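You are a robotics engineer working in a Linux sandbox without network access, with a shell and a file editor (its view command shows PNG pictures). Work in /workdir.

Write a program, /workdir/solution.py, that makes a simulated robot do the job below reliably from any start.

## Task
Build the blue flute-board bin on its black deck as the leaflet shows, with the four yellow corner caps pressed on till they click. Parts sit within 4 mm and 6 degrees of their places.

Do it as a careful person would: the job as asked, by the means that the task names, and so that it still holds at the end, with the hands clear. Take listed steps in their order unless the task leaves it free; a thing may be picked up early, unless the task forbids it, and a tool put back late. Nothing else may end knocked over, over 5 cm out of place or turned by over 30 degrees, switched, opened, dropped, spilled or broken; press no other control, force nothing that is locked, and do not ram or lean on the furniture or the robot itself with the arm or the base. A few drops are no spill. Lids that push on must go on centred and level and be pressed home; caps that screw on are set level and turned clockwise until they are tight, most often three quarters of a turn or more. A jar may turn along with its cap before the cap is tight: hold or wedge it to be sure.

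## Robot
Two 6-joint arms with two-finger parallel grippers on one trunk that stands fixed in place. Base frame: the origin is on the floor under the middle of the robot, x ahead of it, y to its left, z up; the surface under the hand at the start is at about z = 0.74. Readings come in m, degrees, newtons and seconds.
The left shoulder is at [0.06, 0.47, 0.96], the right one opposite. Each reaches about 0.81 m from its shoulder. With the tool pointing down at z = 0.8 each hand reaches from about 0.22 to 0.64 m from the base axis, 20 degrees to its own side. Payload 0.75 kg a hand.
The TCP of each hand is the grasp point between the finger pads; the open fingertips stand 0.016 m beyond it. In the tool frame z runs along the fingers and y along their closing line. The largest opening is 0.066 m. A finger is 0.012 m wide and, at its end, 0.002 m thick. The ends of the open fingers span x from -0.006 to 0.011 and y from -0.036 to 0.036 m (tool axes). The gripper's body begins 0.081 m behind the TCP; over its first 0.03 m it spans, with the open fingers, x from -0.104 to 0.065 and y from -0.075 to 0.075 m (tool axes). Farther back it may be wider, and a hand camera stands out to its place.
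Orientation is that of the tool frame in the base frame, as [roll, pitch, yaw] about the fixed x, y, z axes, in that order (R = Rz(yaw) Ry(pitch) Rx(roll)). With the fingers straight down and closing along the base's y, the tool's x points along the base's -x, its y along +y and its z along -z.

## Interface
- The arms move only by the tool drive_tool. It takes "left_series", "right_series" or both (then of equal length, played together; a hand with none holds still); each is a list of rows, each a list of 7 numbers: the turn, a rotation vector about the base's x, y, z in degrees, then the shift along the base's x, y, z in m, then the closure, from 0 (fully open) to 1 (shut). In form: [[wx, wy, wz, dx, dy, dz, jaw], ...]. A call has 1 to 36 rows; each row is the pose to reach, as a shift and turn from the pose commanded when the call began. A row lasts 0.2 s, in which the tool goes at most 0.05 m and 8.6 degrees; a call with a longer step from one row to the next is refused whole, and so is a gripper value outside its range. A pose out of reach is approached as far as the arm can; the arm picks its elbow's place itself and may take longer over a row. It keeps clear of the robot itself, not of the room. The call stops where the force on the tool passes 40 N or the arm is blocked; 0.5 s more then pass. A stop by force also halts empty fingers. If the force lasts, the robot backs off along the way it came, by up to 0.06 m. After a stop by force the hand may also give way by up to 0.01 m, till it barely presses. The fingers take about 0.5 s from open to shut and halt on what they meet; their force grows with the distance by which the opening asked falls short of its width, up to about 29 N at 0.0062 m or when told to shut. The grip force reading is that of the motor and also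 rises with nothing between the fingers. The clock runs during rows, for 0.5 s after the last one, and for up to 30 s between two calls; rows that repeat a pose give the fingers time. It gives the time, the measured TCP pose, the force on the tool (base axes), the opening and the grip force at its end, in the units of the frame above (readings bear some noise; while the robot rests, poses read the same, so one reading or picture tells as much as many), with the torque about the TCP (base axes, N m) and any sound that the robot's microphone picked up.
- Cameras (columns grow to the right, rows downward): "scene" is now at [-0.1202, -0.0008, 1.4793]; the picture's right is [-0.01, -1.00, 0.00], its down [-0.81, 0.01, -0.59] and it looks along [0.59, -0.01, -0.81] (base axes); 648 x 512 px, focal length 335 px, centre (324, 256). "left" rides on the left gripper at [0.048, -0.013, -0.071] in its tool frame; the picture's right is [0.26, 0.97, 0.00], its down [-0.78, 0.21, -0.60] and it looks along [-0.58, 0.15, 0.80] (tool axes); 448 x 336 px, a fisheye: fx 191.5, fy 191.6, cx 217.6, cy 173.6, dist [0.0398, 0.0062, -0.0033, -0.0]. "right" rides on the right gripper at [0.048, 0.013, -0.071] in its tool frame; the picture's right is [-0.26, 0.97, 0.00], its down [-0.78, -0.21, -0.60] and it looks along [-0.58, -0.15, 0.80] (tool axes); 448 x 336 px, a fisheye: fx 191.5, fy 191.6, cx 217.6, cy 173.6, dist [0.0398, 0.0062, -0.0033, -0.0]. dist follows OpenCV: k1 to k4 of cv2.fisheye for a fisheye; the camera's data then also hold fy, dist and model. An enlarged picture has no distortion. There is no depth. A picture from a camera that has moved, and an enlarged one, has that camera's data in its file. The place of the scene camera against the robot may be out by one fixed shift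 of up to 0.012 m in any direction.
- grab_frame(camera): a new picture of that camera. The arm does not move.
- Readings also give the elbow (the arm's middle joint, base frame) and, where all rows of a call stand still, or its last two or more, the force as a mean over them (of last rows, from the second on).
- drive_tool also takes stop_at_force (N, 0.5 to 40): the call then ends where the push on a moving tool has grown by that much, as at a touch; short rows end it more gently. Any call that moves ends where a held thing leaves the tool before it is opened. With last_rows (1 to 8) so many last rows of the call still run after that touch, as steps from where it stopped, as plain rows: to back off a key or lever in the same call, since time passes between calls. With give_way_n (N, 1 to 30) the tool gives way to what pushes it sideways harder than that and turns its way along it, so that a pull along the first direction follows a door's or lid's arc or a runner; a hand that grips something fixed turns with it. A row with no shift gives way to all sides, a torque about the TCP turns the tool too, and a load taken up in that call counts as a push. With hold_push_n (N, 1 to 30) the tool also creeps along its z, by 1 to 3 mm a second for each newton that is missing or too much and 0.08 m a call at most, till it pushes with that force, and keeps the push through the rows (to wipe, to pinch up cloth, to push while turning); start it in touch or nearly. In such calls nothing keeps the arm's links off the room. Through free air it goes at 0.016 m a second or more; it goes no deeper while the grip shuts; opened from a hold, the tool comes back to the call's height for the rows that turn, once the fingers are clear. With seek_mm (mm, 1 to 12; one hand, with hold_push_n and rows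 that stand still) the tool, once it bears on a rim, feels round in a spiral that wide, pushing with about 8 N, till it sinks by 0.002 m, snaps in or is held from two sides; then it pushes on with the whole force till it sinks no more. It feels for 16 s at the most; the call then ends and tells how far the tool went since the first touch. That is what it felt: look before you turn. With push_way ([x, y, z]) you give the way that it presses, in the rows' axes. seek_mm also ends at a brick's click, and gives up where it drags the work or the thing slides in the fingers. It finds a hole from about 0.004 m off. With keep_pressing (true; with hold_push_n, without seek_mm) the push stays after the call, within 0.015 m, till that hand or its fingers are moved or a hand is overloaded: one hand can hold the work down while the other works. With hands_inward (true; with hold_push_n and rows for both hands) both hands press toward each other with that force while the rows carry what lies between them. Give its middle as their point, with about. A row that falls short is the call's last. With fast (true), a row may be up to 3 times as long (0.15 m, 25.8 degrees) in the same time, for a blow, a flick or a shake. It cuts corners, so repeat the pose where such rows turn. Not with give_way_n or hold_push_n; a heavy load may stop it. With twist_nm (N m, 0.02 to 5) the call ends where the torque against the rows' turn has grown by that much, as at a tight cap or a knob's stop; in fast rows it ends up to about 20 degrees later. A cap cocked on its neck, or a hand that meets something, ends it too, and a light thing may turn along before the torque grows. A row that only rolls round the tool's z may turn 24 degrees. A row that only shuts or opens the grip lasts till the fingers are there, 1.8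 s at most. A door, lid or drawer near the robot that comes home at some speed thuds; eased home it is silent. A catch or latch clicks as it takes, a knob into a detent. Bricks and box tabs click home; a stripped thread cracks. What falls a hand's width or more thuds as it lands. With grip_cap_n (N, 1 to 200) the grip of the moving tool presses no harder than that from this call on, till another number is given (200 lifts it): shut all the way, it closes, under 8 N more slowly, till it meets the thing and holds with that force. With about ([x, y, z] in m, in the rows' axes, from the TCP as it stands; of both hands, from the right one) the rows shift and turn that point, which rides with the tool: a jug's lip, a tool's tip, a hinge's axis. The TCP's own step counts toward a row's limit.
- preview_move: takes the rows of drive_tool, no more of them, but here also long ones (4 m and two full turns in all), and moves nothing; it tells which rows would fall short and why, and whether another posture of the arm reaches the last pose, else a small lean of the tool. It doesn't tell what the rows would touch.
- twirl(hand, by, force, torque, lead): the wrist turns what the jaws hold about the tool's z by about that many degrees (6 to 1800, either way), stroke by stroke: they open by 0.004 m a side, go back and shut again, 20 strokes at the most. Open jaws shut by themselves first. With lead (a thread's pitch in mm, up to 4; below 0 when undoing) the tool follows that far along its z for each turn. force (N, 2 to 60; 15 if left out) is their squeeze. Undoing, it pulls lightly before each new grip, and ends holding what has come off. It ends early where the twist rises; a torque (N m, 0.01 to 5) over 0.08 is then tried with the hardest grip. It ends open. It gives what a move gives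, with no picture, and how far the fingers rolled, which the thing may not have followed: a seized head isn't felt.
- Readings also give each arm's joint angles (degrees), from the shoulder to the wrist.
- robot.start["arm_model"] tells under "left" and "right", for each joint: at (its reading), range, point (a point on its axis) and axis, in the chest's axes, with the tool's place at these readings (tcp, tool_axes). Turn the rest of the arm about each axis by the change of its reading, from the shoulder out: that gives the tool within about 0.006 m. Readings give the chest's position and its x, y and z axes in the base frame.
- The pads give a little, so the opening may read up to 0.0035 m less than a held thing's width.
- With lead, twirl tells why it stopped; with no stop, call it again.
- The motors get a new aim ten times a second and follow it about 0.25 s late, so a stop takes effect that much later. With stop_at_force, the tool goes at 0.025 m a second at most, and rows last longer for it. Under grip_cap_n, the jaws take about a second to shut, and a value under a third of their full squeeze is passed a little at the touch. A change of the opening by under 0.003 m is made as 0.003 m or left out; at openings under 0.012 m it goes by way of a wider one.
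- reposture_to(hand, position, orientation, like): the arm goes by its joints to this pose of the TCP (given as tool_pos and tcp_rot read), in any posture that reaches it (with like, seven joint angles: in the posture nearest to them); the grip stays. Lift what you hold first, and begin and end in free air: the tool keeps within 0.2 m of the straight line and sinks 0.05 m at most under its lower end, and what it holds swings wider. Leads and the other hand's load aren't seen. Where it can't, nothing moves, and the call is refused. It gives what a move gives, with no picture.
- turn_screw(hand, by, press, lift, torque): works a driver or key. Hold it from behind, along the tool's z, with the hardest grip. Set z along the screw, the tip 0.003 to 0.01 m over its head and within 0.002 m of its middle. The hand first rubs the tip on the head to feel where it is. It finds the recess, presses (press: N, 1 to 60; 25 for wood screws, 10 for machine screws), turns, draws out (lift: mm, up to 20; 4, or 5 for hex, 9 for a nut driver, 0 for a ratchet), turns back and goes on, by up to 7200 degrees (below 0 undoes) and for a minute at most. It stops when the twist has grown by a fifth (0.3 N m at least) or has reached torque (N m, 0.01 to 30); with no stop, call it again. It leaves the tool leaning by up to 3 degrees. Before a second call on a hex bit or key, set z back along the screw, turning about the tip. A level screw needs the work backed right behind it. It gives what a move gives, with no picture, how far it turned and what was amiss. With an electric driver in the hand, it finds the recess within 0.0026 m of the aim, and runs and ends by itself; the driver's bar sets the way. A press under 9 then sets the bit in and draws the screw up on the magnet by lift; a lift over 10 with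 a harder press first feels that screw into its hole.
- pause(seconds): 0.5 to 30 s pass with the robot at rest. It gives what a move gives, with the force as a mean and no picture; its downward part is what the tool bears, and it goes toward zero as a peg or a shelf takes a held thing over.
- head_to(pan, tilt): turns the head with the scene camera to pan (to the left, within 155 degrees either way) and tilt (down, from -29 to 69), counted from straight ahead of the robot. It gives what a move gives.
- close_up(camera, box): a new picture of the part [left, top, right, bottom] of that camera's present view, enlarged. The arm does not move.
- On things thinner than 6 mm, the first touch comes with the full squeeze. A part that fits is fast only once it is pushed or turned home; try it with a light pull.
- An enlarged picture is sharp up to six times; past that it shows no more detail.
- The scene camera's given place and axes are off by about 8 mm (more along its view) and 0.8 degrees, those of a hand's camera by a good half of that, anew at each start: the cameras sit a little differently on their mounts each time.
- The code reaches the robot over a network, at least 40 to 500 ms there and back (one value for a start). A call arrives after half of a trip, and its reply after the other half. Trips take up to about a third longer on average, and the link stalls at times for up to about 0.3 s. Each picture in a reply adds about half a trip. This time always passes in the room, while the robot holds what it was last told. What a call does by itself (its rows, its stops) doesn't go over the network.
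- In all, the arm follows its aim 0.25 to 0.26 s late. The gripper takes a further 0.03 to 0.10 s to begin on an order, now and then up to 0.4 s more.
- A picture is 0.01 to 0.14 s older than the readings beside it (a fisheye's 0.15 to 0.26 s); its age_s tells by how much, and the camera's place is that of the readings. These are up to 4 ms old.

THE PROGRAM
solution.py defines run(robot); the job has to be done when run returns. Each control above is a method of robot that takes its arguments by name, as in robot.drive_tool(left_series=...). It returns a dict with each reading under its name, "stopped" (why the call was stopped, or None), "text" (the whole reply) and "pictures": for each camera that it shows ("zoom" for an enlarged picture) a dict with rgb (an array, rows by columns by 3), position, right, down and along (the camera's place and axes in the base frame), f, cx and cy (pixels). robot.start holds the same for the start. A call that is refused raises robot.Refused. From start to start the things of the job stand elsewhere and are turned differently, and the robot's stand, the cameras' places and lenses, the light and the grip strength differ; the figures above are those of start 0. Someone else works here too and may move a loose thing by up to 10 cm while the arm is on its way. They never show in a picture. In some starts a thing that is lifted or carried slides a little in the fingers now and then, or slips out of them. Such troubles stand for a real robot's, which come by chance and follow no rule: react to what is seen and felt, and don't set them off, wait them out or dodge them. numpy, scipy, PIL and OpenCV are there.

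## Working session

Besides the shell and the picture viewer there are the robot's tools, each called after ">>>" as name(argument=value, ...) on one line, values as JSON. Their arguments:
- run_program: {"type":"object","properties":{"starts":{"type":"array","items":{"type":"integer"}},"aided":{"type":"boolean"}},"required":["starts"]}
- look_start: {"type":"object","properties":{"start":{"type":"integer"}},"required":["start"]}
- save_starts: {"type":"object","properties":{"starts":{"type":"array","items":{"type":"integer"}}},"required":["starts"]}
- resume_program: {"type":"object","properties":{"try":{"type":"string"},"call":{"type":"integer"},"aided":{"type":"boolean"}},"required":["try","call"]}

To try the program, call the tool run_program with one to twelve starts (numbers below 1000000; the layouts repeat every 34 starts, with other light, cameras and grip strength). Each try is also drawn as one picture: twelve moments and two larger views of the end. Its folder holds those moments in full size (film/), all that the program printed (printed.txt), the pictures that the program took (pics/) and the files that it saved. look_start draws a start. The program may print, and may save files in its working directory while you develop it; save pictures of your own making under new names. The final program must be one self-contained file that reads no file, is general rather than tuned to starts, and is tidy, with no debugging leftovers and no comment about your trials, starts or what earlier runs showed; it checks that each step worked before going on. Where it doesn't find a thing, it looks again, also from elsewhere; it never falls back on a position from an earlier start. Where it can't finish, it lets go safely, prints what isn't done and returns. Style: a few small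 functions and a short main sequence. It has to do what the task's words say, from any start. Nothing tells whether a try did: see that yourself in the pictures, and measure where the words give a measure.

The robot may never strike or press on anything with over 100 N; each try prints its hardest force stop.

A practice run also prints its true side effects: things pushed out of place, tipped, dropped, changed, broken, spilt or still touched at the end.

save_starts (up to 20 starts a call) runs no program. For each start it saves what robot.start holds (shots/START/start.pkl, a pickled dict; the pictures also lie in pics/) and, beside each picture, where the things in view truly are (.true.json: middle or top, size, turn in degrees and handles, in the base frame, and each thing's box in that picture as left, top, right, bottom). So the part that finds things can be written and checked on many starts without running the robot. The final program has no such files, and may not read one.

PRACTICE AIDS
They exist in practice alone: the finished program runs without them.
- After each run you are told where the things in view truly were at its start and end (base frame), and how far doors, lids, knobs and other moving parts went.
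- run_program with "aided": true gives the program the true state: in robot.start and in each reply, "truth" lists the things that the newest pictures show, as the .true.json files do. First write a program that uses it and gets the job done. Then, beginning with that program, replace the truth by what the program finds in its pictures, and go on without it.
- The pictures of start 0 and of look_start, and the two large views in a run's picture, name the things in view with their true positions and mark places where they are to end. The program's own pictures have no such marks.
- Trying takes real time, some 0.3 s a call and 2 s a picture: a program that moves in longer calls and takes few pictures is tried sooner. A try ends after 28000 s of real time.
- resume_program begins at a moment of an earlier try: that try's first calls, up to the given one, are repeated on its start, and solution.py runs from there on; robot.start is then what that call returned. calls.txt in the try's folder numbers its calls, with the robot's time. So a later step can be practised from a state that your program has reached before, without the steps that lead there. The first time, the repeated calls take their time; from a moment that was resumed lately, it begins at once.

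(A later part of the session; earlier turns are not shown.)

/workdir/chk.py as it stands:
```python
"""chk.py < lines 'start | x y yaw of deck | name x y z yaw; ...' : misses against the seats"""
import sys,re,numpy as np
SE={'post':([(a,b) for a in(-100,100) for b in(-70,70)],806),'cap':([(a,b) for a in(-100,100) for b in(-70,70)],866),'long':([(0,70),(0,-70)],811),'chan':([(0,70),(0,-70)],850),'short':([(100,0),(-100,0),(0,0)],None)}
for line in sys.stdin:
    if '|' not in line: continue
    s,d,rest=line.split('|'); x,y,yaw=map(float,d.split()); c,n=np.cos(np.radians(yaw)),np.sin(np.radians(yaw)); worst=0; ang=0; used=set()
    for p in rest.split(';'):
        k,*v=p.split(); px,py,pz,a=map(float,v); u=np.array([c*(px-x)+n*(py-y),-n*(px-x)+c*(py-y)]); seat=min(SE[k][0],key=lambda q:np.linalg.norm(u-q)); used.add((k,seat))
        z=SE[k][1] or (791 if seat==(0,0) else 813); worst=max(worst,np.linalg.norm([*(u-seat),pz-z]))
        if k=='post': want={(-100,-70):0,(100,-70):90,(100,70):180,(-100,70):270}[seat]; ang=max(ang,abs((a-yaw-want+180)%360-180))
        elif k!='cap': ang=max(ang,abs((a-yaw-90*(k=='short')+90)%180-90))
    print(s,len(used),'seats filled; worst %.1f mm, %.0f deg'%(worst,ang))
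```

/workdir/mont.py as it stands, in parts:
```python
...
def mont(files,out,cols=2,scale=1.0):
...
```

View /workdir/runs/068_start3425/film.png

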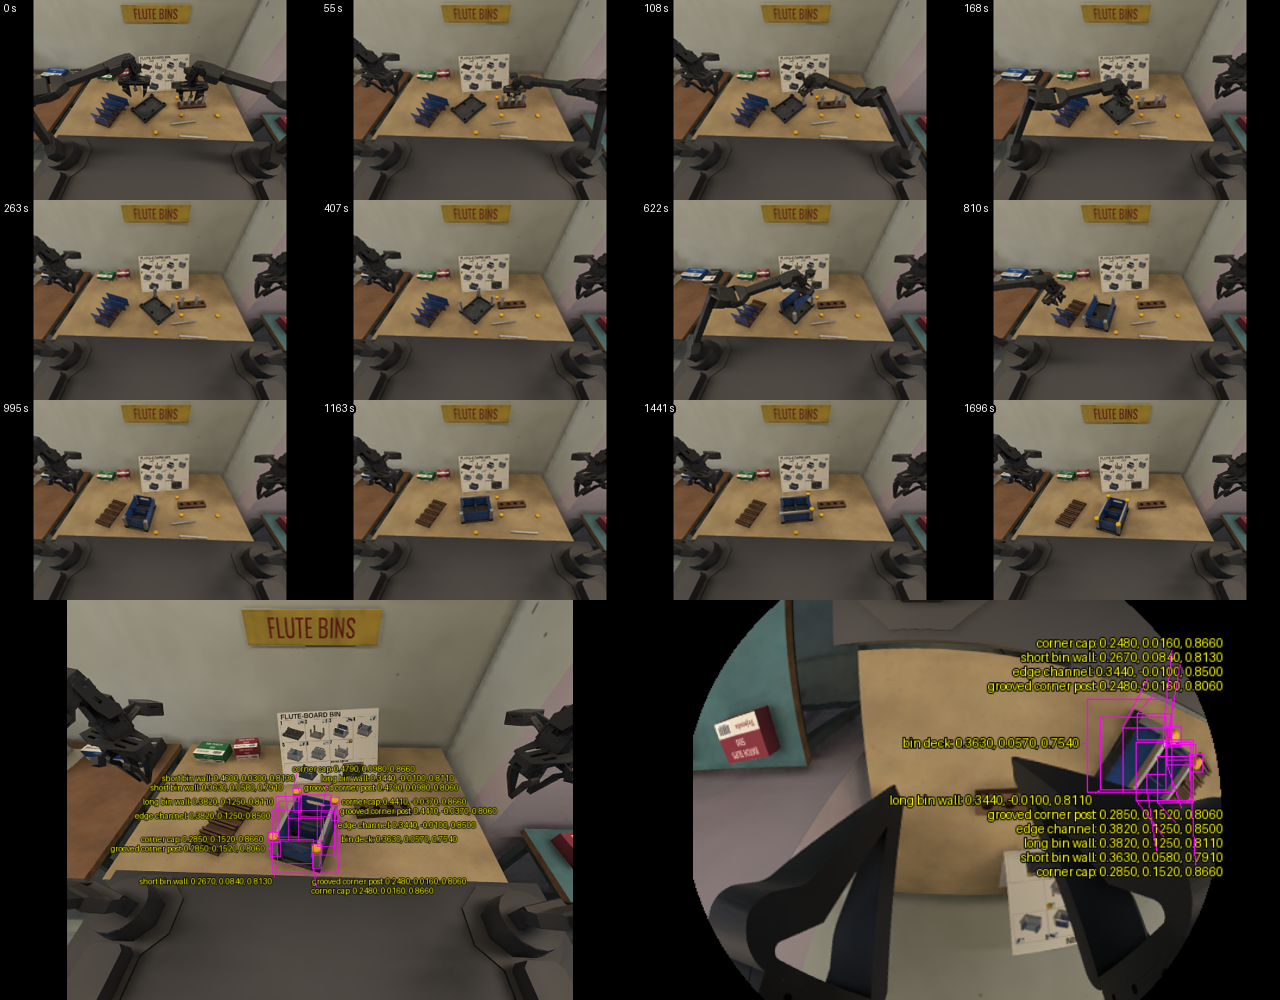

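>>> run_program(starts=[3434,3435,3438,3442,3444,3452])

```text
start 3434: the program ran to its end; ended at 1490 s after 1156 calls; force stops 0; side effects: none; picture: runs/069_start3434/film.png
truly, at the start (base frame, m): bin deck middle [0.355, 0.103, 0.754], turned -59.0 degrees; grooved corner post middle [0.603, -0.093, 0.806], turned -101.0 degrees; grooved corner post middle [0.593, -0.147, 0.806], turned -11.0 degrees; grooved corner post middle [0.583, -0.201, 0.806], turned -101.0 degrees; grooved corner post middle [0.573, -0.255, 0.806], turned -11.0 degrees; long bin wall middle [0.559, 0.383, 0.791], turned -104.0 degrees; edge channel middle [0.494, -0.187, 0.748], turned -90.0 degrees; long bin wall middle [0.608, 0.371, 0.791], turned -104.0 degrees; edge channel middle [0.367, -0.362, 0.748], turned 153.0 degrees; short bin wall middle [0.414, 0.421, 0.793], turned -104.0 degrees; short bin wall middle [0.463, 0.408, 0.793], turned -104.0 degrees; short bin wall middle [0.511, 0.396, 0.793], turned -104.0 degrees; corner cap middle [0.568, 0.051, 0.748], turned -56.0 degrees; corner cap middle [0.309, -0.13, 0.748], turned 13.0 degrees; corner cap middle [0.365, -0.272, 0.748], turned -27.0 degrees; corner cap middle [0.23, -0.082, 0.748], turned 13.0 degrees
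truly, at the end (base frame, m): bin deck middle [0.364, 0.221, 0.754], turned -7.0 degrees; grooved corner post middle [0.472, 0.278, 0.806], turned 173.0 degrees; grooved corner post middle [0.273, 0.303, 0.806], turned -97.0 degrees; grooved corner post middle [0.255, 0.164, 0.806], turned -7.0 degrees; grooved corner post middle [0.454, 0.139, 0.806], turned 83.0 degrees; long bin wall middle [0.354, 0.152, 0.811], turned 173.0 degrees; edge channel middle [0.371, 0.291, 0.85], turned 173.0 degrees; long bin wall middle [0.372, 0.291, 0.811], turned 173.0 degrees; edge channel middle [0.353, 0.152, 0.85], turned 173.0 degrees; short bin wall middle [0.364, 0.222, 0.791], turned 83.0 degrees; short bin wall middle [0.264, 0.233, 0.813], turned 83.0 degrees; short bin wall middle [0.463, 0.208, 0.813], turned 83.0 degrees; corner cap middle [0.454, 0.139, 0.866], turned -18.0 degrees; corner cap middle [0.273, 0.303, 0.866], turned -30.0 degrees; corner cap middle [0.255, 0.164, 0.866], turned -58.0 degrees; corner cap middle [0.472, 0.278, 0.866], turned -148.0 degrees
Trouble: the channel has slid
The bin is built.

start 3435: the program ran to its end; ended at 1139 s after 1093 calls; force stops 0; side effects: none; picture: runs/069_start3435/film.png
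truly, at the start (base frame, m): bin deck middle [0.426, 0.118, 0.754], turned -37.0 degrees; grooved corner post middle [0.437, -0.184, 0.806], turned -107.0 degrees; grooved corner post middle [0.421, -0.236, 0.806], turned -17.0 degrees; grooved corner post middle [0.406, -0.289, 0.806], turned -107.0 degrees; grooved corner post middle [0.39, -0.342, 0.806], turned -17.0 degrees; long bin wall middle [0.389, 0.394, 0.791], turned -71.0 degrees; edge channel middle [0.301, -0.326, 0.748], turned 86.0 degrees; long bin wall middle [0.436, 0.411, 0.791], turned -71.0 degrees; edge channel middle [0.437, -0.442, 0.748], turned -162.0 degrees; short bin wall middle [0.248, 0.344, 0.793], turned -71.0 degrees; short bin wall middle [0.295, 0.361, 0.793], turned -71.0 degrees; short bin wall middle [0.342, 0.377, 0.793], turned -71.0 degrees; corner cap middle [0.245, 0.177, 0.748], turned -55.0 degrees; corner cap middle [0.209, -0.139, 0.748], turned -96.0 degrees; corner cap middle [0.313, -0.164, 0.748], turned 68.0 degrees; corner cap middle [0.53, -0.125, 0.748], turned -136.0 degrees
truly, at the end (base frame, m): bin deck middle [0.362, 0.023, 0.754], turned 64.0 degrees; grooved corner post middle [0.382, -0.098, 0.807], turned 64.0 degrees; grooved corner post middle [0.468, 0.083, 0.806], turned 154.0 degrees; grooved corner post middle [0.255, -0.037, 0.806], turned -26.0 degrees; grooved corner post middle [0.342, 0.144, 0.806], turned -116.0 degrees; long bin wall middle [0.425, -0.007, 0.811], turned -116.0 degrees; edge channel middle [0.424, -0.008, 0.85], turned 64.0 degrees; long bin wall middle [0.299, 0.053, 0.811], turned -116.0 degrees; edge channel middle [0.299, 0.052, 0.85], turned -116.0 degrees; short bin wall middle [0.362, 0.023, 0.791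], turned -26.0 degrees; short bin wall middle [0.318, -0.067, 0.813], turned -26.0 degrees; short bin wall middle [0.405, 0.114, 0.813], turned -26.0 degrees; corner cap middle [0.342, 0.144, 0.866], turned 130.0 degrees; corner cap middle [0.468, 0.083, 0.866], turned 147.0 degrees; corner cap middle [0.255, -0.037, 0.866], turned 64.0 degrees; corner cap middle [0.381, -0.098, 0.866], turned -61.0 degrees
The bin is built.

start 3438: the program ran to its end; ended at 1238 s after 1119 calls; force stops 0; side effects: none; picture: runs/069_start3438/film.png
truly, at the start (base frame, m): bin deck middle [0.321, 0.116, 0.754], turned 80.0 degrees; grooved corner post middle [0.526, -0.053, 0.806], turned -88.0 degrees; grooved corner post middle [0.528, -0.108, 0.806], turned 2.0 degrees; grooved corner post middle [0.53, -0.163, 0.806], turned -88.0 degrees; grooved corner post middle [0.532, -0.218, 0.806], turned 2.0 degrees; long bin wall middle [0.392, 0.412, 0.791], turned -71.0 degrees; edge channel middle [0.335, -0.353, 0.748], turned -37.0 degrees; long bin wall middle [0.44, 0.428, 0.791], turned -71.0 degrees; edge channel middle [0.303, -0.14, 0.748], turned 150.0 degrees; short bin wall middle [0.25, 0.364, 0.793], turned -71.0 degrees; short bin wall middle [0.297, 0.38, 0.793], turned -71.0 degrees; short bin wall middle [0.345, 0.396, 0.793], turned -71.0 degrees; corner cap middle [0.466, -0.321, 0.748], turned -75.0 degrees; corner cap middle [0.615, 0.22, 0.748], turned 131.0 degrees; corner cap middle [0.638, -0.304, 0.748], turned 97.0 degrees; corner cap middle [0.457, -0.222, 0.748], turned 62.0 degrees
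truly, at the end (base frame, m): bin deck middle [0.381, 0.021, 0.754], turned -128.0 degrees; grooved corner post middle [0.264, -0.015, 0.806], turned -38.0 degrees; grooved corner post middle [0.374, -0.102, 0.807], turned 52.0 degrees; grooved corner post middle [0.497, 0.057, 0.806], turned 142.0 degrees; grooved corner post middle [0.387, 0.142, 0.806], turned -128.0 degrees; long bin wall middle [0.435, -0.023, 0.811], turned 52.0 degrees; edge channel middle [0.325, 0.063, 0.85], turned 52.0 degrees; long bin wall middle [0.325, 0.064, 0.811], turned 52.0 degrees; edge channel middle [0.435, -0.024, 0.85], turned 52.0 degrees; short bin wall middle [0.38, 0.021, 0.791], turned -38.0 degrees; short bin wall middle [0.442, 0.099, 0.813], turned -38.0 degrees; short bin wall middle [0.319, -0.058, 0.813], turned -38.0 degrees; corner cap middle [0.374, -0.102, 0.866], turned 40.0 degrees; corner cap middle [0.387, 0.142, 0.866], turned 87.0 degrees; corner cap middle [0.497, 0.057, 0.866], turned 89.0 degrees; corner cap middle [0.264, -0.015, 0.866], turned 108.0 degrees
Trouble: the channel is not where it was
The bin is built.

start 3442: the program ran to its end; ended at 1247 s after 1215 calls; force stops 0; side effects: none; picture: runs/069_start3442/film.png
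truly, at the start (base frame, m): bin deck middle [0.365, 0.175, 0.754], turned 169.0 degrees; grooved corner post middle [0.47, -0.171, 0.806], turned -118.0 degrees; grooved corner post middle [0.443, -0.219, 0.806], turned -28.0 degrees; grooved corner post middle [0.417, -0.268, 0.806], turned -118.0 degrees; grooved corner post middle [0.391, -0.316, 0.806], turned -28.0 degrees; long bin wall middle [0.5, 0.397, 0.791], turned -102.0 degrees; edge channel middle [0.262, -0.231, 0.748], turned -90.0 degrees; long bin wall middle [0.549, 0.387, 0.791], turned -102.0 degrees; edge channel middle [0.5, -0.101, 0.748], turned -174.0 degrees; short bin wall middle [0.353, 0.429, 0.793], turned -102.0 degrees; short bin wall middle [0.402, 0.418, 0.793], turned -102.0 degrees; short bin wall middle [0.451, 0.408, 0.793], turned -102.0 degrees; corner cap middle [0.725, -0.267, 0.748], turned -138.0 degrees; corner cap middle [0.407, 0.016, 0.748], turned 164.0 degrees; corner cap middle [0.633, -0.127, 0.748], turned 83.0 degrees; corner cap middle [0.489, 0.019, 0.748], turned -162.0 degrees
truly, at the end (base frame, m): bin deck middle [0.364, 0.06, 0.754], turned 97.0 degrees; grooved corner post middle [0.421, 0.169, 0.806], turned -173.0 degrees; grooved corner post middle [0.282, 0.151, 0.806], turned -83.0 degrees; grooved corner post middle [0.446, -0.03, 0.806], turned 97.0 degrees; grooved corner post middle [0.307, -0.048, 0.806], turned 7.0 degrees; long bin wall middle [0.295, 0.05, 0.811], turned -83.0 degrees; edge channel middle [0.295, 0.05, 0.85], turned 97.0 degrees; long bin wall middle [0.433, 0.069, 0.811], turned -83.0 degrees; edge channel middle [0.433, 0.068, 0.85], turned -83.0 degrees; short bin wall middle [0.363, 0.06, 0.791], turned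 -173.0 degrees; short bin wall middle [0.376, -0.039, 0.813], turned -173.0 degrees; short bin wall middle [0.352, 0.16, 0.813], turned -173.0 degrees; corner cap middle [0.282, 0.151, 0.866], turned -72.0 degrees; corner cap middle [0.307, -0.048, 0.866], turned 112.0 degrees; corner cap middle [0.446, -0.03, 0.866], turned 79.0 degrees; corner cap middle [0.421, 0.169, 0.866], turned -37.0 degrees
Trouble: the cap is not where it was
The bin is built.

start 3444: the program ran to its end; ended at 1476 s after 1102 calls; force stops 0; side effects: none; picture: runs/069_start3444/film.png
truly, at the start (base frame, m): bin deck middle [0.524, 0.038, 0.754], turned -111.0 degrees; grooved corner post middle [0.562, -0.257, 0.806], turned -102.0 degrees; grooved corner post middle [0.551, -0.311, 0.806], turned -12.0 degrees; grooved corner post middle [0.539, -0.365, 0.806], turned -102.0 degrees; grooved corner post middle [0.528, -0.419, 0.806], turned -12.0 degrees; long bin wall middle [0.564, 0.311, 0.791], turned -113.0 degrees; edge channel middle [0.305, -0.234, 0.748], turned 90.0 degrees; long bin wall middle [0.61, 0.292, 0.791], turned -113.0 degrees; edge channel middle [0.459, -0.34, 0.748], turned -89.0 degrees; short bin wall middle [0.426, 0.37, 0.793], turned -113.0 degrees; short bin wall middle [0.472, 0.351, 0.793], turned -113.0 degrees; short bin wall middle [0.518, 0.331, 0.793], turned -113.0 degrees; corner cap middle [0.364, -0.126, 0.748], turned 44.0 degrees; corner cap middle [0.679, -0.419, 0.748], turned 89.0 degrees; corner cap middle [0.65, -0.22, 0.748], turned -122.0 degrees; corner cap middle [0.52, -0.155, 0.748], turned 60.0 degrees
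truly, at the end (base frame, m): bin deck middle [0.383, -0.048, 0.754], turned 81.0 degrees; grooved corner post middle [0.437, -0.157, 0.806], turned 81.0 degrees; grooved corner post middle [0.329, 0.062, 0.806], turned -99.0 degrees; grooved corner post middle [0.468, 0.041, 0.806], turned 171.0 degrees; grooved corner post middle [0.299, -0.136, 0.806], turned -9.0 degrees; long bin wall middle [0.314, -0.038, 0.811], turned -99.0 degrees; edge channel middle [0.313, -0.038, 0.85], turned 81.0 degrees; long bin wall middle [0.452, -0.059, 0.811], turned -99.0 degrees; edge channel middle [0.452, -0.06, 0.85], turned -99.0 degrees; short bin wall middle [0.382, -0.048, 0.791], turned 171.0 degrees; short bin wall middle [0.368, -0.147, 0.813], turned 171.0 degrees; short bin wall middle [0.398, 0.052, 0.813], turned 171.0 degrees; corner cap middle [0.299, -0.136, 0.866], turned 68.0 degrees; corner cap middle [0.437, -0.157, 0.866], turned 75.0 degrees; corner cap middle [0.468, 0.041, 0.866], turned -71.0 degrees; corner cap middle [0.329, 0.062, 0.866], turned 16.0 degrees
Trouble: the cap is not where it was
The bin is built.

start 3452: the program ran to its end; ended at 1499 s after 1207 calls; force stops 0; side effects: none; picture: runs/069_start3452/film.png
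truly, at the start (base frame, m): bin deck middle [0.523, 0.089, 0.754], turned -22.0 degrees; grooved corner post middle [0.557, -0.078, 0.806], turned -88.0 degrees; grooved corner post middle [0.558, -0.133, 0.806], turned 2.0 degrees; grooved corner post middle [0.56, -0.188, 0.806], turned -88.0 degrees; grooved corner post middle [0.562, -0.243, 0.806], turned 2.0 degrees; long bin wall middle [0.516, 0.368, 0.791], turned -74.0 degrees; edge channel middle [0.351, -0.25, 0.748], turned 66.0 degrees; long bin wall middle [0.565, 0.382, 0.791], turned -74.0 degrees; edge channel middle [0.435, -0.33, 0.748], turned 85.0 degrees; short bin wall middle [0.372, 0.327, 0.793], turned -74.0 degrees; short bin wall middle [0.42, 0.341, 0.793], turned -74.0 degrees; short bin wall middle [0.468, 0.355, 0.793], turned -74.0 degrees; corner cap middle [0.471, -0.11, 0.748], turned 105.0 degrees; corner cap middle [0.478, -0.164, 0.748], turned -9.0 degrees; corner cap middle [0.658, -0.166, 0.748], turned -176.0 degrees; corner cap middle [0.54, -0.343, 0.748], turned 88.0 degrees
truly, at the end (base frame, m): bin deck middle [0.446, 0.061, 0.754], turned -128.0 degrees; grooved corner post middle [0.563, 0.097, 0.806], turned 142.0 degrees; grooved corner post middle [0.44, -0.061, 0.806], turned 52.0 degrees; grooved corner post middle [0.452, 0.183, 0.806], turned -128.0 degrees; grooved corner post middle [0.329, 0.025, 0.806], turned -37.0 degrees; long bin wall middle [0.502, 0.018, 0.811], turned 52.0 degrees; edge channel middle [0.501, 0.018, 0.85], turned -128.0 degrees; long bin wall middle [0.391, 0.104, 0.811], turned 52.0 degrees; edge channel middle [0.391, 0.104, 0.85], turned -128.0 degrees; short bin wall middle [0.447, 0.06, 0.791], turned 142.0 degrees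; short bin wall middle [0.508, 0.139, 0.813], turned 142.0 degrees; short bin wall middle [0.384, -0.018, 0.813], turned 142.0 degrees; corner cap middle [0.452, 0.183, 0.866], turned -159.0 degrees; corner cap middle [0.44, -0.061, 0.866], turned 65.0 degrees; corner cap middle [0.329, 0.025, 0.866], turned 164.0 degrees; corner cap middle [0.563, 0.097, 0.866], turned -115.0 degrees
The bin is built.
```

```bash
cd /workdir; cmp sol.py solution.py && echo same; python chk.py <<'EOF'
3434|364 221 -7|post 472 278 806 173;post 273 303 806 -97;post 255 164 806 -7;post 454 139 806 83;long 354 152 811 173;chan 371 291 850 173;long 372 291 811 173;chan 353 152 850 173;short 364 222 791 83;short 264 233 813 83;short 463 208 813 83;cap 454 139 866 0;cap 273 303 866 0;cap 255 164 866 0;cap 472 278 866 0
3435|362 23 64|post 382 -98 807 64;post 468 83 806 154;post 255 -37 806 -26;post 342 144 806 -116;long 425 -7 811 -116;chan 424 -8 850 64;long 299 53 811 -116;chan 299 52 850 -116;short 362 23 791 -26;short 318 -67 813 -26;short 405 114 813 -26;cap 342 144 866 0;cap 468 83 866 0;cap 255 -37 866 0;cap 381 -98 866 0
3438|381 21 -128|post 264 -15 806 -38;post 374 -102 807 52;post 497 57 806 142;post 387 142 806 -128;long 435 -23 811 52;chan 325 63 850 52;long 325 64 811 52;chan 435 -24 850 52;short 380 21 791 -38;short 442 99 813 -38;short 319 -58 813 -38;cap 374 -102 866 0;cap 387 142 866 0;cap 497 57 866 0;cap 264 -15 866 0
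3442|364 60 97|post 421 169 806 -173;post 282 151 806 -83;post 446 -30 806 97;post 307 -48 806 7;long 295 50 811 -83;chan 295 50 850 97;long 433 69 811 -83;chan 433 68 850 -83;short 363 60 791 -173;short 376 -39 813 -173;short 352 160 813 -173;cap 282 151 866 0;cap 307 -48 866 0;cap 446 -30 866 0;cap 421 169 866 0
3444|383 -48 81|post 437 -157 806 81;post 329 62 806 -99;post 468 41 806 171;post 299 -136 806 -9;long 314 -38 811 -99;chan 313 -38 850 81;long 452 -59 811 -99;chan 452 -60 850 -99;short 382 -48 791 171;short 368 -147 813 171;short 398 52 813 171;cap 299 -136 866 0;cap 437 -157 866 0;cap 468 41 866 0;cap 329 62 866 0
3452|446 61 -128|post 563 97 806 142;post 440 -61 806 52;post 452 183 806 -128;post 329 25 806 -37;long 502 18 811 52;chan 501 18 850 -128;long 391 104 811 52;chan 391 104 850 -128;short 447 60 791 142;short 508 139 813 142;short 384 -18 813 142;cap 452 183 866 0;cap 440 -61 866 0;cap 329 25 866 0;cap 563 97 866 0
EOF
cat > surv.py <<'EOF'
"""surv.py RUN: the calls at which surveys begin"""
import sys,glob,re
for run in sys.argv[1:]:
    r=glob.glob('runs/'+run+'*')[0]; C=[l.split() for l in open(r+'/calls.txt')]; s=''.join({'close_up':'z','grab_frame':'g'}.get(c[3],'d') for c in C)
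    A=[m.start()+1 for m in re.finditer('(?<=d)zzz',s)]
    print(r,[(a,b-a) for a,b in zip(A,A[1:]+[len(s)])])
EOF
python surv.py 068_start3422 068_start3423 068_start3425 069_start3434 069_start3438 069_start3442 069_start3444; cat mont.py; cat seq.py
```

```text
same
3434 15 seats filled; worst 2.5 mm, 0 deg
3435 15 seats filled; worst 1.7 mm, 0 deg
3438 15 seats filled; worst 2.2 mm, 0 deg
3442 15 seats filled; worst 1.5 mm, 0 deg
3444 15 seats filled; worst 1.4 mm, 0 deg
3452 15 seats filled; worst 1.4 mm, 1 deg
runs/068_start3422 [(19, 84), (103, 35), (138, 65), (203, 30), (233, 63), (296, 74), (370, 56), (426, 74), (500, 67), (567, 33), (600, 66), (666, 64), (730, 28), (758, 87), (845, 30), (875, 112), (987, 13), (1000, 64), (1064, 59), (1123, 60), (1183, 65), (1248, 59), (1307, 2)]
runs/068_start3423 [(19, 65), (84, 64), (148, 31), (179, 71), (250, 66), (316, 55), (371, 59), (430, 65), (495, 63), (558, 83), (641, 21), (662, 70), (732, 80), (812, 60), (872, 54), (926, 58), (984, 65), (1049, 29), (1078, 58), (1136, 2)]
runs/068_start3425 [(19, 61), (80, 30), (110, 72), (182, 61), (243, 30), (273, 63), (336, 71), (407, 60), (467, 59), (526, 31), (557, 66), (623, 70), (693, 64), (757, 30), (787, 21), (808, 88), (896, 60), (956, 57), (1013, 62), (1075, 32), (1107, 80), (1187, 2)]
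runs/069_start3434 [(19, 69), (88, 31), (119, 65), (184, 67), (251, 32), (283, 75), (358, 66), (424, 64), (488, 65), (553, 30), (583, 62), (645, 74), (719, 19), (738, 68), (806, 34), (840, 63), (903, 55), (958, 52), (1010, 29), (1039, 58), (1097, 57), (1154, 2)]
runs/069_start3438 [(19, 62), (81, 64), (145, 39), (184, 73), (257, 66), (323, 62), (385, 32), (417, 54), (471, 80), (551, 60), (611, 78), (689, 20), (709, 83), (792, 30), (822, 59), (881, 55), (936, 64), (1000, 63), (1063, 54), (1117, 2)]
runs/069_start3442 [(19, 64), (83, 63), (146, 31), (177, 64), (241, 33), (274, 65), (339, 72), (411, 78), (489, 60), (549, 57), (606, 78), (684, 31), (715, 69), (784, 34), (818, 68), (886, 58), (944, 21), (965, 63), (1028, 34), (1062, 59), (1121, 31), (1152, 61), (1213, 2)]
runs/069_start3444 [(19, 62), (81, 61), (142, 33), (175, 62), (237, 29), (266, 67), (333, 63), (396, 28), (424, 59), (483, 56), (539, 60), (599, 65), (664, 59), (723, 29), (752, 61), (813, 21), (834, 64), (898, 57), (955, 59), (1014, 32), (1046, 54), (1100, 2)]
import sys
from PIL import Image
def mont(files,out,cols=2,scale=1.0):
    ims=[Image.open(f).convert('RGB') if isinstance(f,str) else Image.fromarray(f) for f in files]
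    w=max(i.width for i in ims);h=max(i.height for i in ims)
    w=int(w*scale);h=int(h*scale)
    rows=(len(ims)+cols-1)//cols
    M=Image.new('RGB',(w*cols,h*rows))
    for k,i in enumerate(ims):
        M.paste(i.resize((int(i.width*scale),int(i.height*scale)),Image.LANCZOS),((k%cols)*w,(k//cols)*h))
    M.save(out)
if __name__=='__main__':
    mont(sys.argv[4:],sys.argv[1],int(sys.argv[2]),float(sys.argv[3]))
"""seq.py RUN from to: the calls of a self-contained run, with picture numbers"""
import sys,glob,os
d=glob.glob('runs/%s*'%sys.argv[1])[0]; a,b=int(sys.argv[2]),int(sys.argv[3])
files=sorted((f for f in os.listdir(d+'/pics') if f.endswith('.png') and not f.startswith('000_')),key=lambda f:int(f.split('_')[0]))
k=0; out=[]
for l in open(d+'/calls.txt'):
    w=l.split()
    if not w[0].isdigit(): continue
    n=int(w[0]); s={'drive_tool':'d','reposture_to':'R'}.get(w[3])
    if not s: s=files[k].split('.')[0].replace('_zoom','z').replace('_left','L').replace('_right','R'); k+=1
    if a<=n<=b: out.append(('[%d %ss]'%(n,w[1].split('.')[0]) if n%25==0 else '')+s)
print(' '.join(out))
```

```bash
cd /workdir; cat > tr.py <<'EOF'
"""tr.py RUN a b ...: for each, survey picture before, last hand picture, survey picture after"""
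import sys,glob,os
from mont import mont
out=[]
for run,a,b in zip(*[iter(sys.argv[1:])]*3):
    d=glob.glob('runs/%s*'%run)[0]; a,b=int(a),int(b)
    files=sorted((f for f in os.listdir(d+'/pics') if f.endswith('.png') and not f.startswith('000_')),key=lambda f:int(f.split('_')[0])); k=0; P={}
    for l in open(d+'/calls.txt'):
        w=l.split()
        if w[3] in('close_up','grab_frame'): P[int(w[0])]=d+'/pics/'+files[k]; k+=1
    hand=max(n for n in P if n<b and 'zoom' not in P[n])
    out+=[P[a],P[hand],P[b]]
mont(out,'v/m.png',3,0.72)
EOF
python tr.py 068_start3423 641 662 068_start3425 787 808 069_start3434 719 738; cp v/m.png v/m1.png; python tr.py 069_start3438 689 709 069_start3442 944 965 069_start3444 813 834; cp v/m.png v/m2.png
```

```text
(no output)
```

View /workdir/v/m1.png

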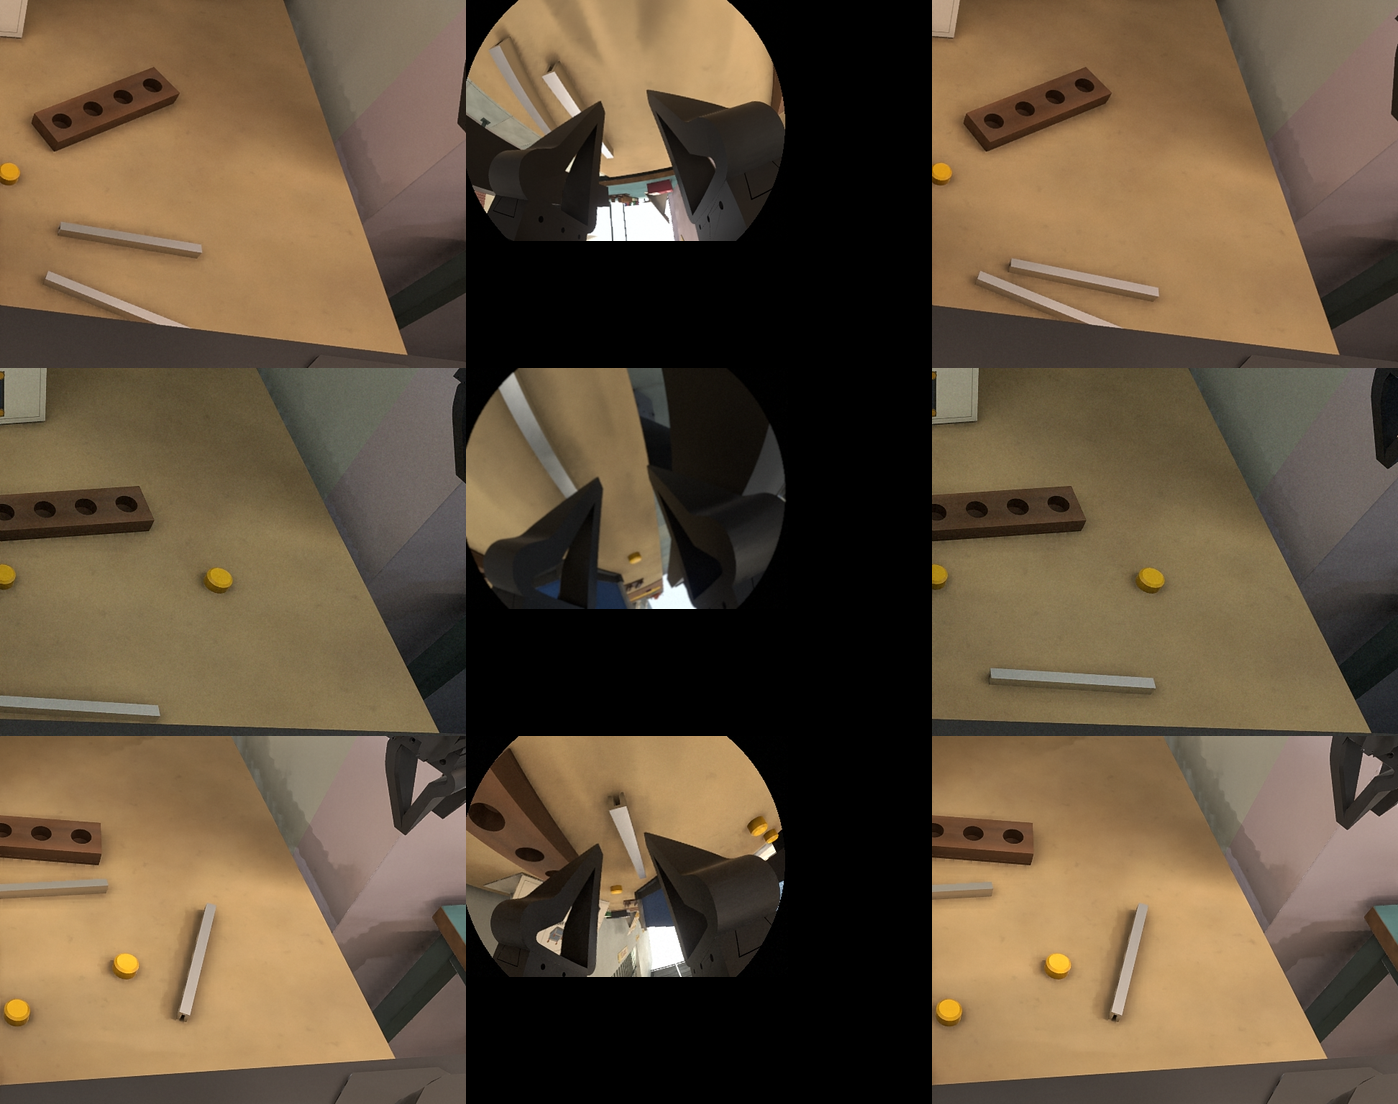

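View /workdir/v/m2.png

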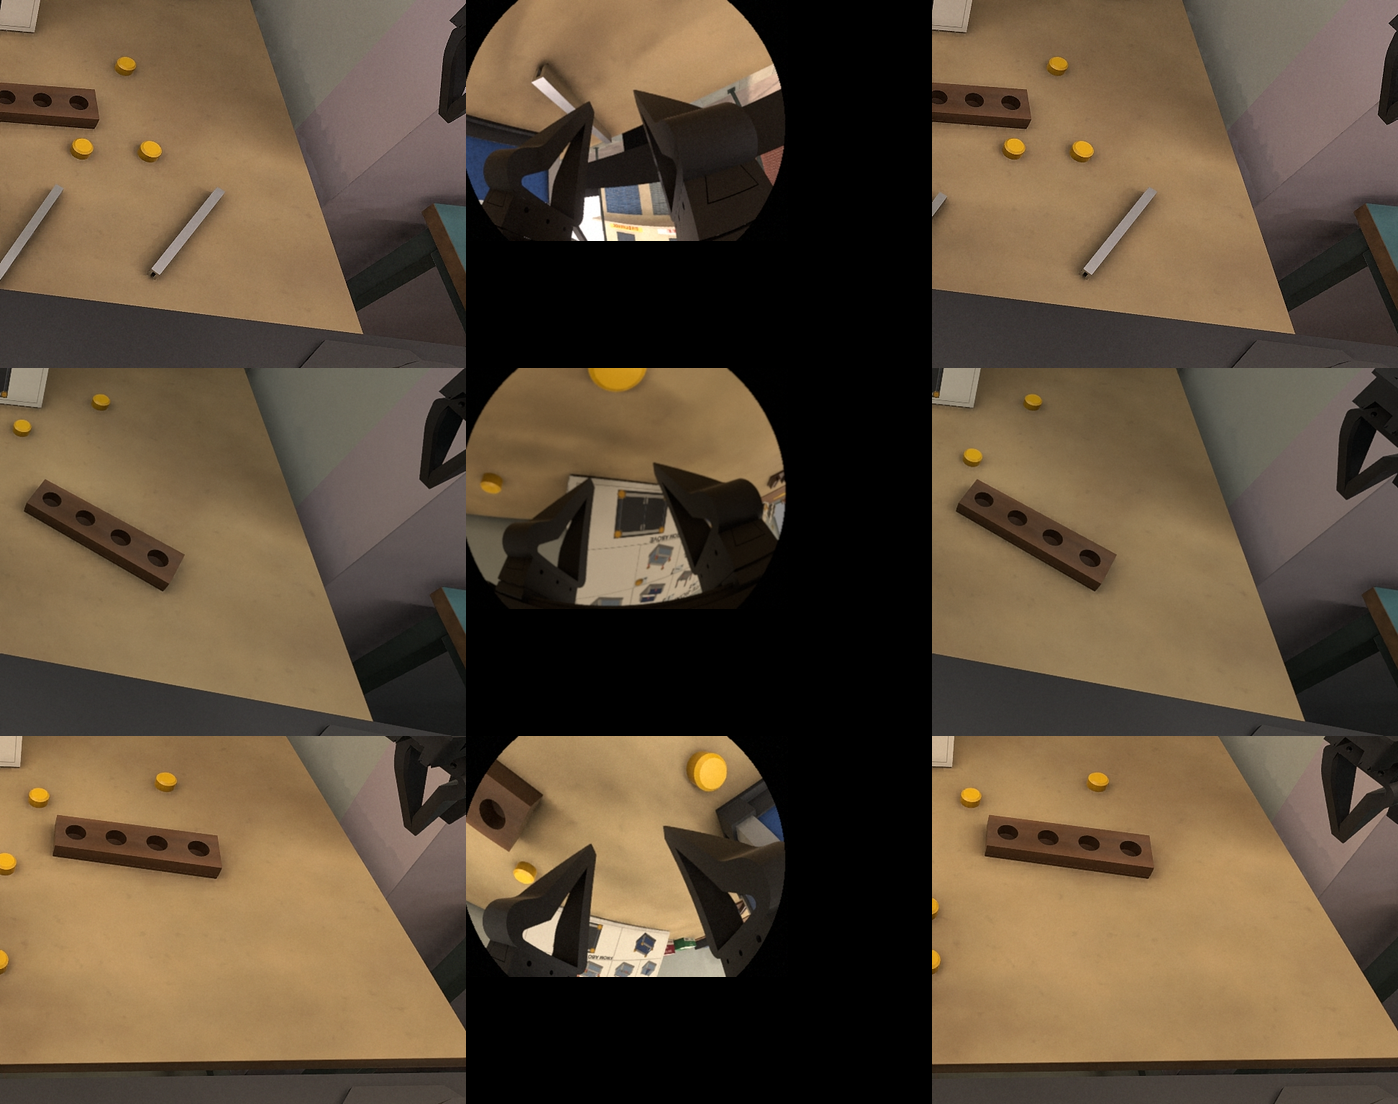

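```bash
cd /workdir; python seq.py 068_start3422 875 1064; echo; python seq.py 068_start3423 662 875
```

```text
[875 987s]932z 933z 934z d d d 938R 939R 940z 941z d 943R 944z 945z d 947R 948z 949z d d d 953R 954z 955z d [900 1016s]d d 959R 960R 961z 962z d d 965R 966z 967z d d 970R 971z 972z d 974R 975z 976z d d 979R 980z 982z [925 1039s]d d 985R 986z 987z d d 990R 991z 992z d 994R 995z 996z d d 999R 1000z 1001z d d 1004R 1005z 1006z d [950 1064s]d 1009R 1010z 1011z d d 1014R 1015z 1016z d d 1019R 1020z 1021z d d 1024R 1025z 1026z d d 1029R 1030z 1031z d [975 1086s]1033R 1034z 1035z d d 1038R 1039z 1040z d d d d 1046z 1047z 1048z d d 1051R d d d d d d d [1000 1122s]1059z 1060z 1061z 1062z d d d 1066R 1067R 1068z 1069z d 1071R 1072z 1073z d 1075R 1076z 1077z d d d 1081R 1082z 1083z [1025 1147s]d d d 1088R 1089R 1090z 1091z d d 1094R 1095z 1096z d d 1099R 1100z 1101z d 1103R 1104z 1105z d d 1108R 1109z [1050 1171s]1110z d d 1113R 1114z 1115z d d 1118R 1119z 1120z d d d 1124z

712z 713z 714z 715z d d d 720R 721R 722z 723z d d [675 735s]726R 727z 728z d 730R 731z 732z d d d d 737R 738z 739z d d d 743R 744R 745z 746z d d 749R 750z [700 761s]751z d d 754R 755z 756z d d 760R 761z 762z d d 765R 766z 767z d 769R 770z 771z d d 774R 775z 776z [725 785s]d d 779R 780z 781z d d 784z 785z 786z d d d 790R 791R 792z 794z d d d d 799R 800z 801z d [750 818s]803R 804z 805z d d d d d d 812R 813z 814z d d d 818R 819R 820z 821z d d 824R 825z 826z d [775 846s]d 829R 830z 831z d d 834R 835z 837z d d 840R 841z 842z d d 845R 846z 847z d 849R 850z 851z d d [800 867s]854R 855z 856z d d 859R 860z 861z d d d d 866z 867z 868z d d d 872L 873L 874z 875z d d 878L [825 896s]879z 880z d 883L 884z 885z d d d d 890L 891z 892z d d d 896L 897L 898z 899z d d 902L 903z 904z [850 918s]d d 907L 908z 909z d 911L 912z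 913z d d 916L 917z 918z d d 921L 922z 923z d d d 927z 928z 929z [875 945s]d
```

```bash
cd /workdir; P=runs/068_start3422/pics; python mont.py v/m1.png 4 0.55 $P/955_zoom.png $P/967_zoom.png $P/976_zoom.png $P/996_zoom.png $P/1011_zoom.png $P/1034_zoom.png $P/1035_zoom.png $P/1040_zoom.png $P/1047_zoom.png $P/1060_zoom.png $P/1061_zoom.png $P/1120_zoom.png; P=runs/068_start3423/pics; python mont.py v/m2.png 4 0.55 $P/738_zoom.png $P/776_zoom.png $P/781_zoom.png $P/785_zoom.png $P/813_zoom.png $P/820_zoom.png $P/856_zoom.png $P/860_zoom.png $P/861_zoom.png $P/867_zoom.png $P/868_zoom.png $P/928_zoom.png
```

```text
(no output)
```

View /workdir/v/m1.png

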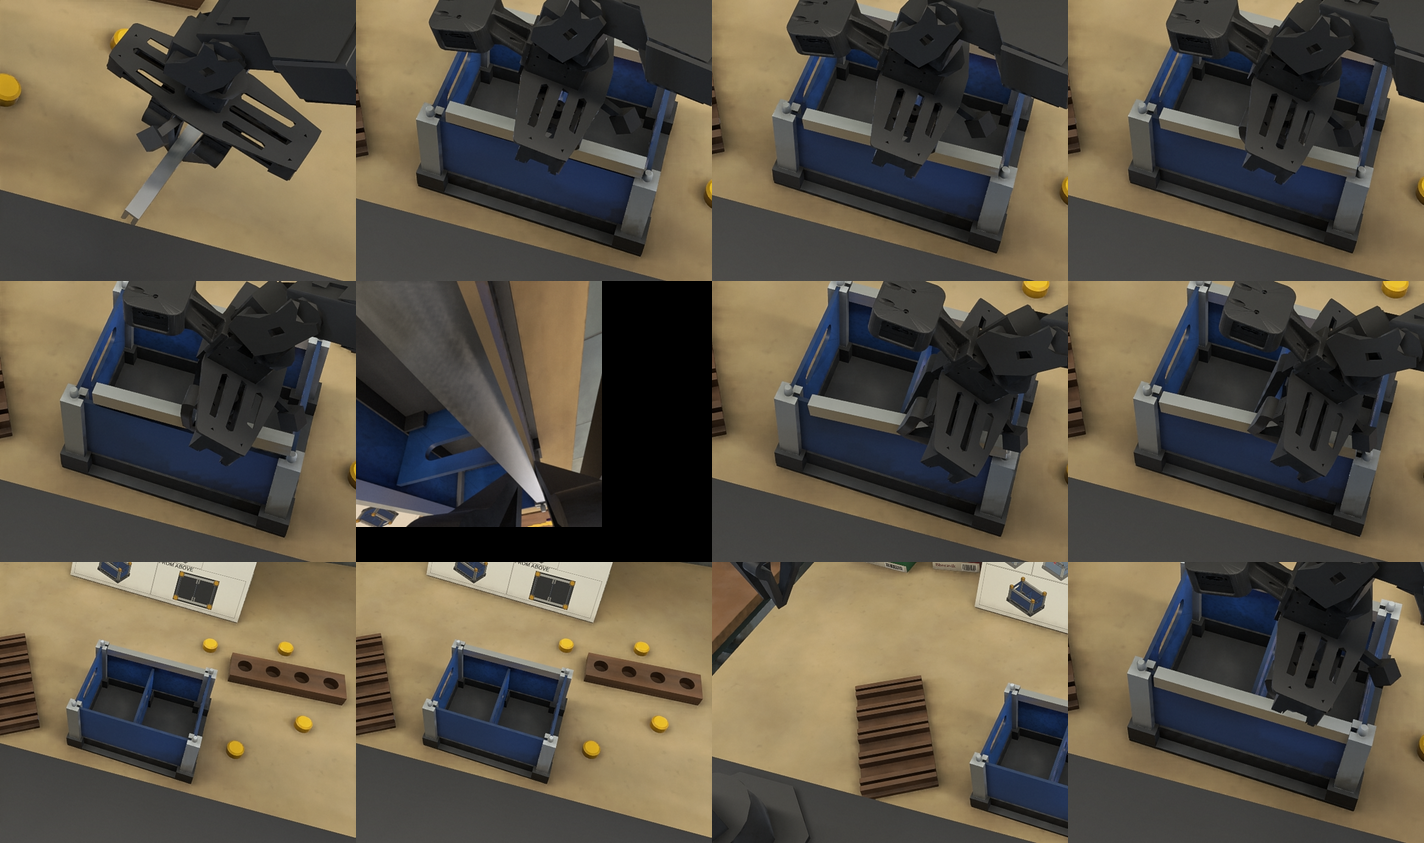

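View /workdir/v/m2.png

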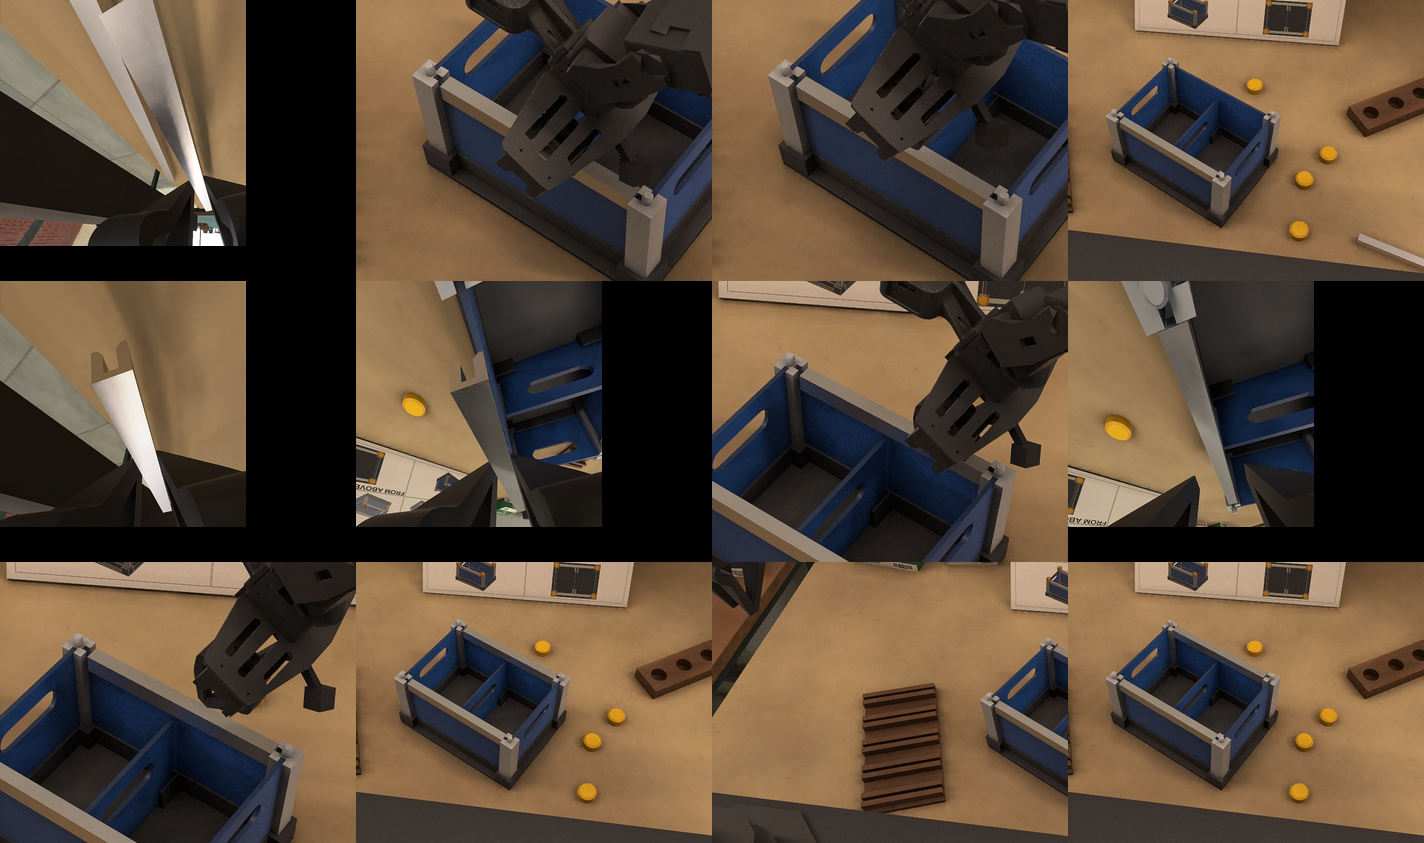

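```bash
cd /workdir; cmp solution.py runs/069_start3452/solution.py && cmp solution.py runs/068_start3419/solution.py && echo "final file = tested file"; wc -l solution.py; grep -nE '^(import|from) ' solution.py; grep -nE 'open\(|pickle|truth|imread|imwrite|np\.load|/workdir' solution.py; grep -n 'print(' solution.py; grep -n '#' solution.py | grep -v -- '-----' | cut -c1-170; cat runs/06[89]*/printed.txt | sort | uniq -c
```

```text
final file = tested file
1719 solution.py
7:import itertools
8:from collections import namedtuple
9:from contextlib import suppress
11:import cv2
12:import numpy as np
13:from scipy.ndimage import maximum_filter1d
14:from scipy.sparse import csr_matrix
15:from scipy.sparse.csgraph import dijkstra
16:from scipy.spatial import ConvexHull, cKDTree
17:from scipy.spatial.transform import Rotation
1143:def footprint(kind):
1150:    own, points = relief([rig.deck]) > 0, footprint(DECK)
1228:    busy[tuple(cells(spread(path, footprint(DECK))).reshape(-1, 2).T[::-1])] = True
1230:    room = gaps(spots, footprint(part.kind), busy)
1272:    points = spread(path, footprint(DECK))
1697:    print('Not finished. Still to be set:', ', '.join(f'{count} x {name}' for name, count in left.items() if count))
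1710:                return print('The bin is built.')
1714:            print('Trouble:', trouble)
232:SEEN, WELL_SEEN = 0.42, 0.6  # shares of a thing's edges that match the pictures
243:    glare = ramp(np.log(green / blue), 0.48, 0.62) * ramp(green, 160, 190)  # yellow whose red is overexposed
318:        keep = keep[np.unique(pixels[keep] // 4 @ [1, 1000], return_index=True)[1]]  # edges that coincide count once
445:SAG = np.array([0, -1.52, -0.38, 0, -0.05, 0])  # the lead that each joint needs against the arm's weight
446:FRICTION = np.array([0.14, 1.22, 0.32, 0.18, 0.23, 0.18])  # and against its friction
447:STIFFNESS = np.array([5.2, 5.2, 5.2, 2, 2, 2])  # N m for each degree
448:STRETCH = 597.0  # from shoulder to wrist
449:FOLD = np.array([0, -1, 1.85, 0, -0.85, 0])  # draws the hand in at the same height
781:CELL, MAP_CORNER, MAP_SHAPE = 2.0, np.array([60, -700]), (720, 480)  # rows run along y, columns along x
821:FOUND = 0.4  # the least score of a match on the map
853:        shaded = MAP_POINTS[..., 0] < 200  # by the robot's platform
947:    gap = np.interp(height, (TABLE, view.eye[2]), (front, view.eye[0])) - rim  # seen between platform and table
1025:GRIP_COST = 3.0  # of taking hold of the deck once more
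     12 The bin is built.
      2 Trouble: the cap is not where it was
      1 Trouble: the channel does not enter its seat
      1 Trouble: the channel has slid
      3 Trouble: the channel is not where it was
      1 Trouble: the channel stands off its seat
```

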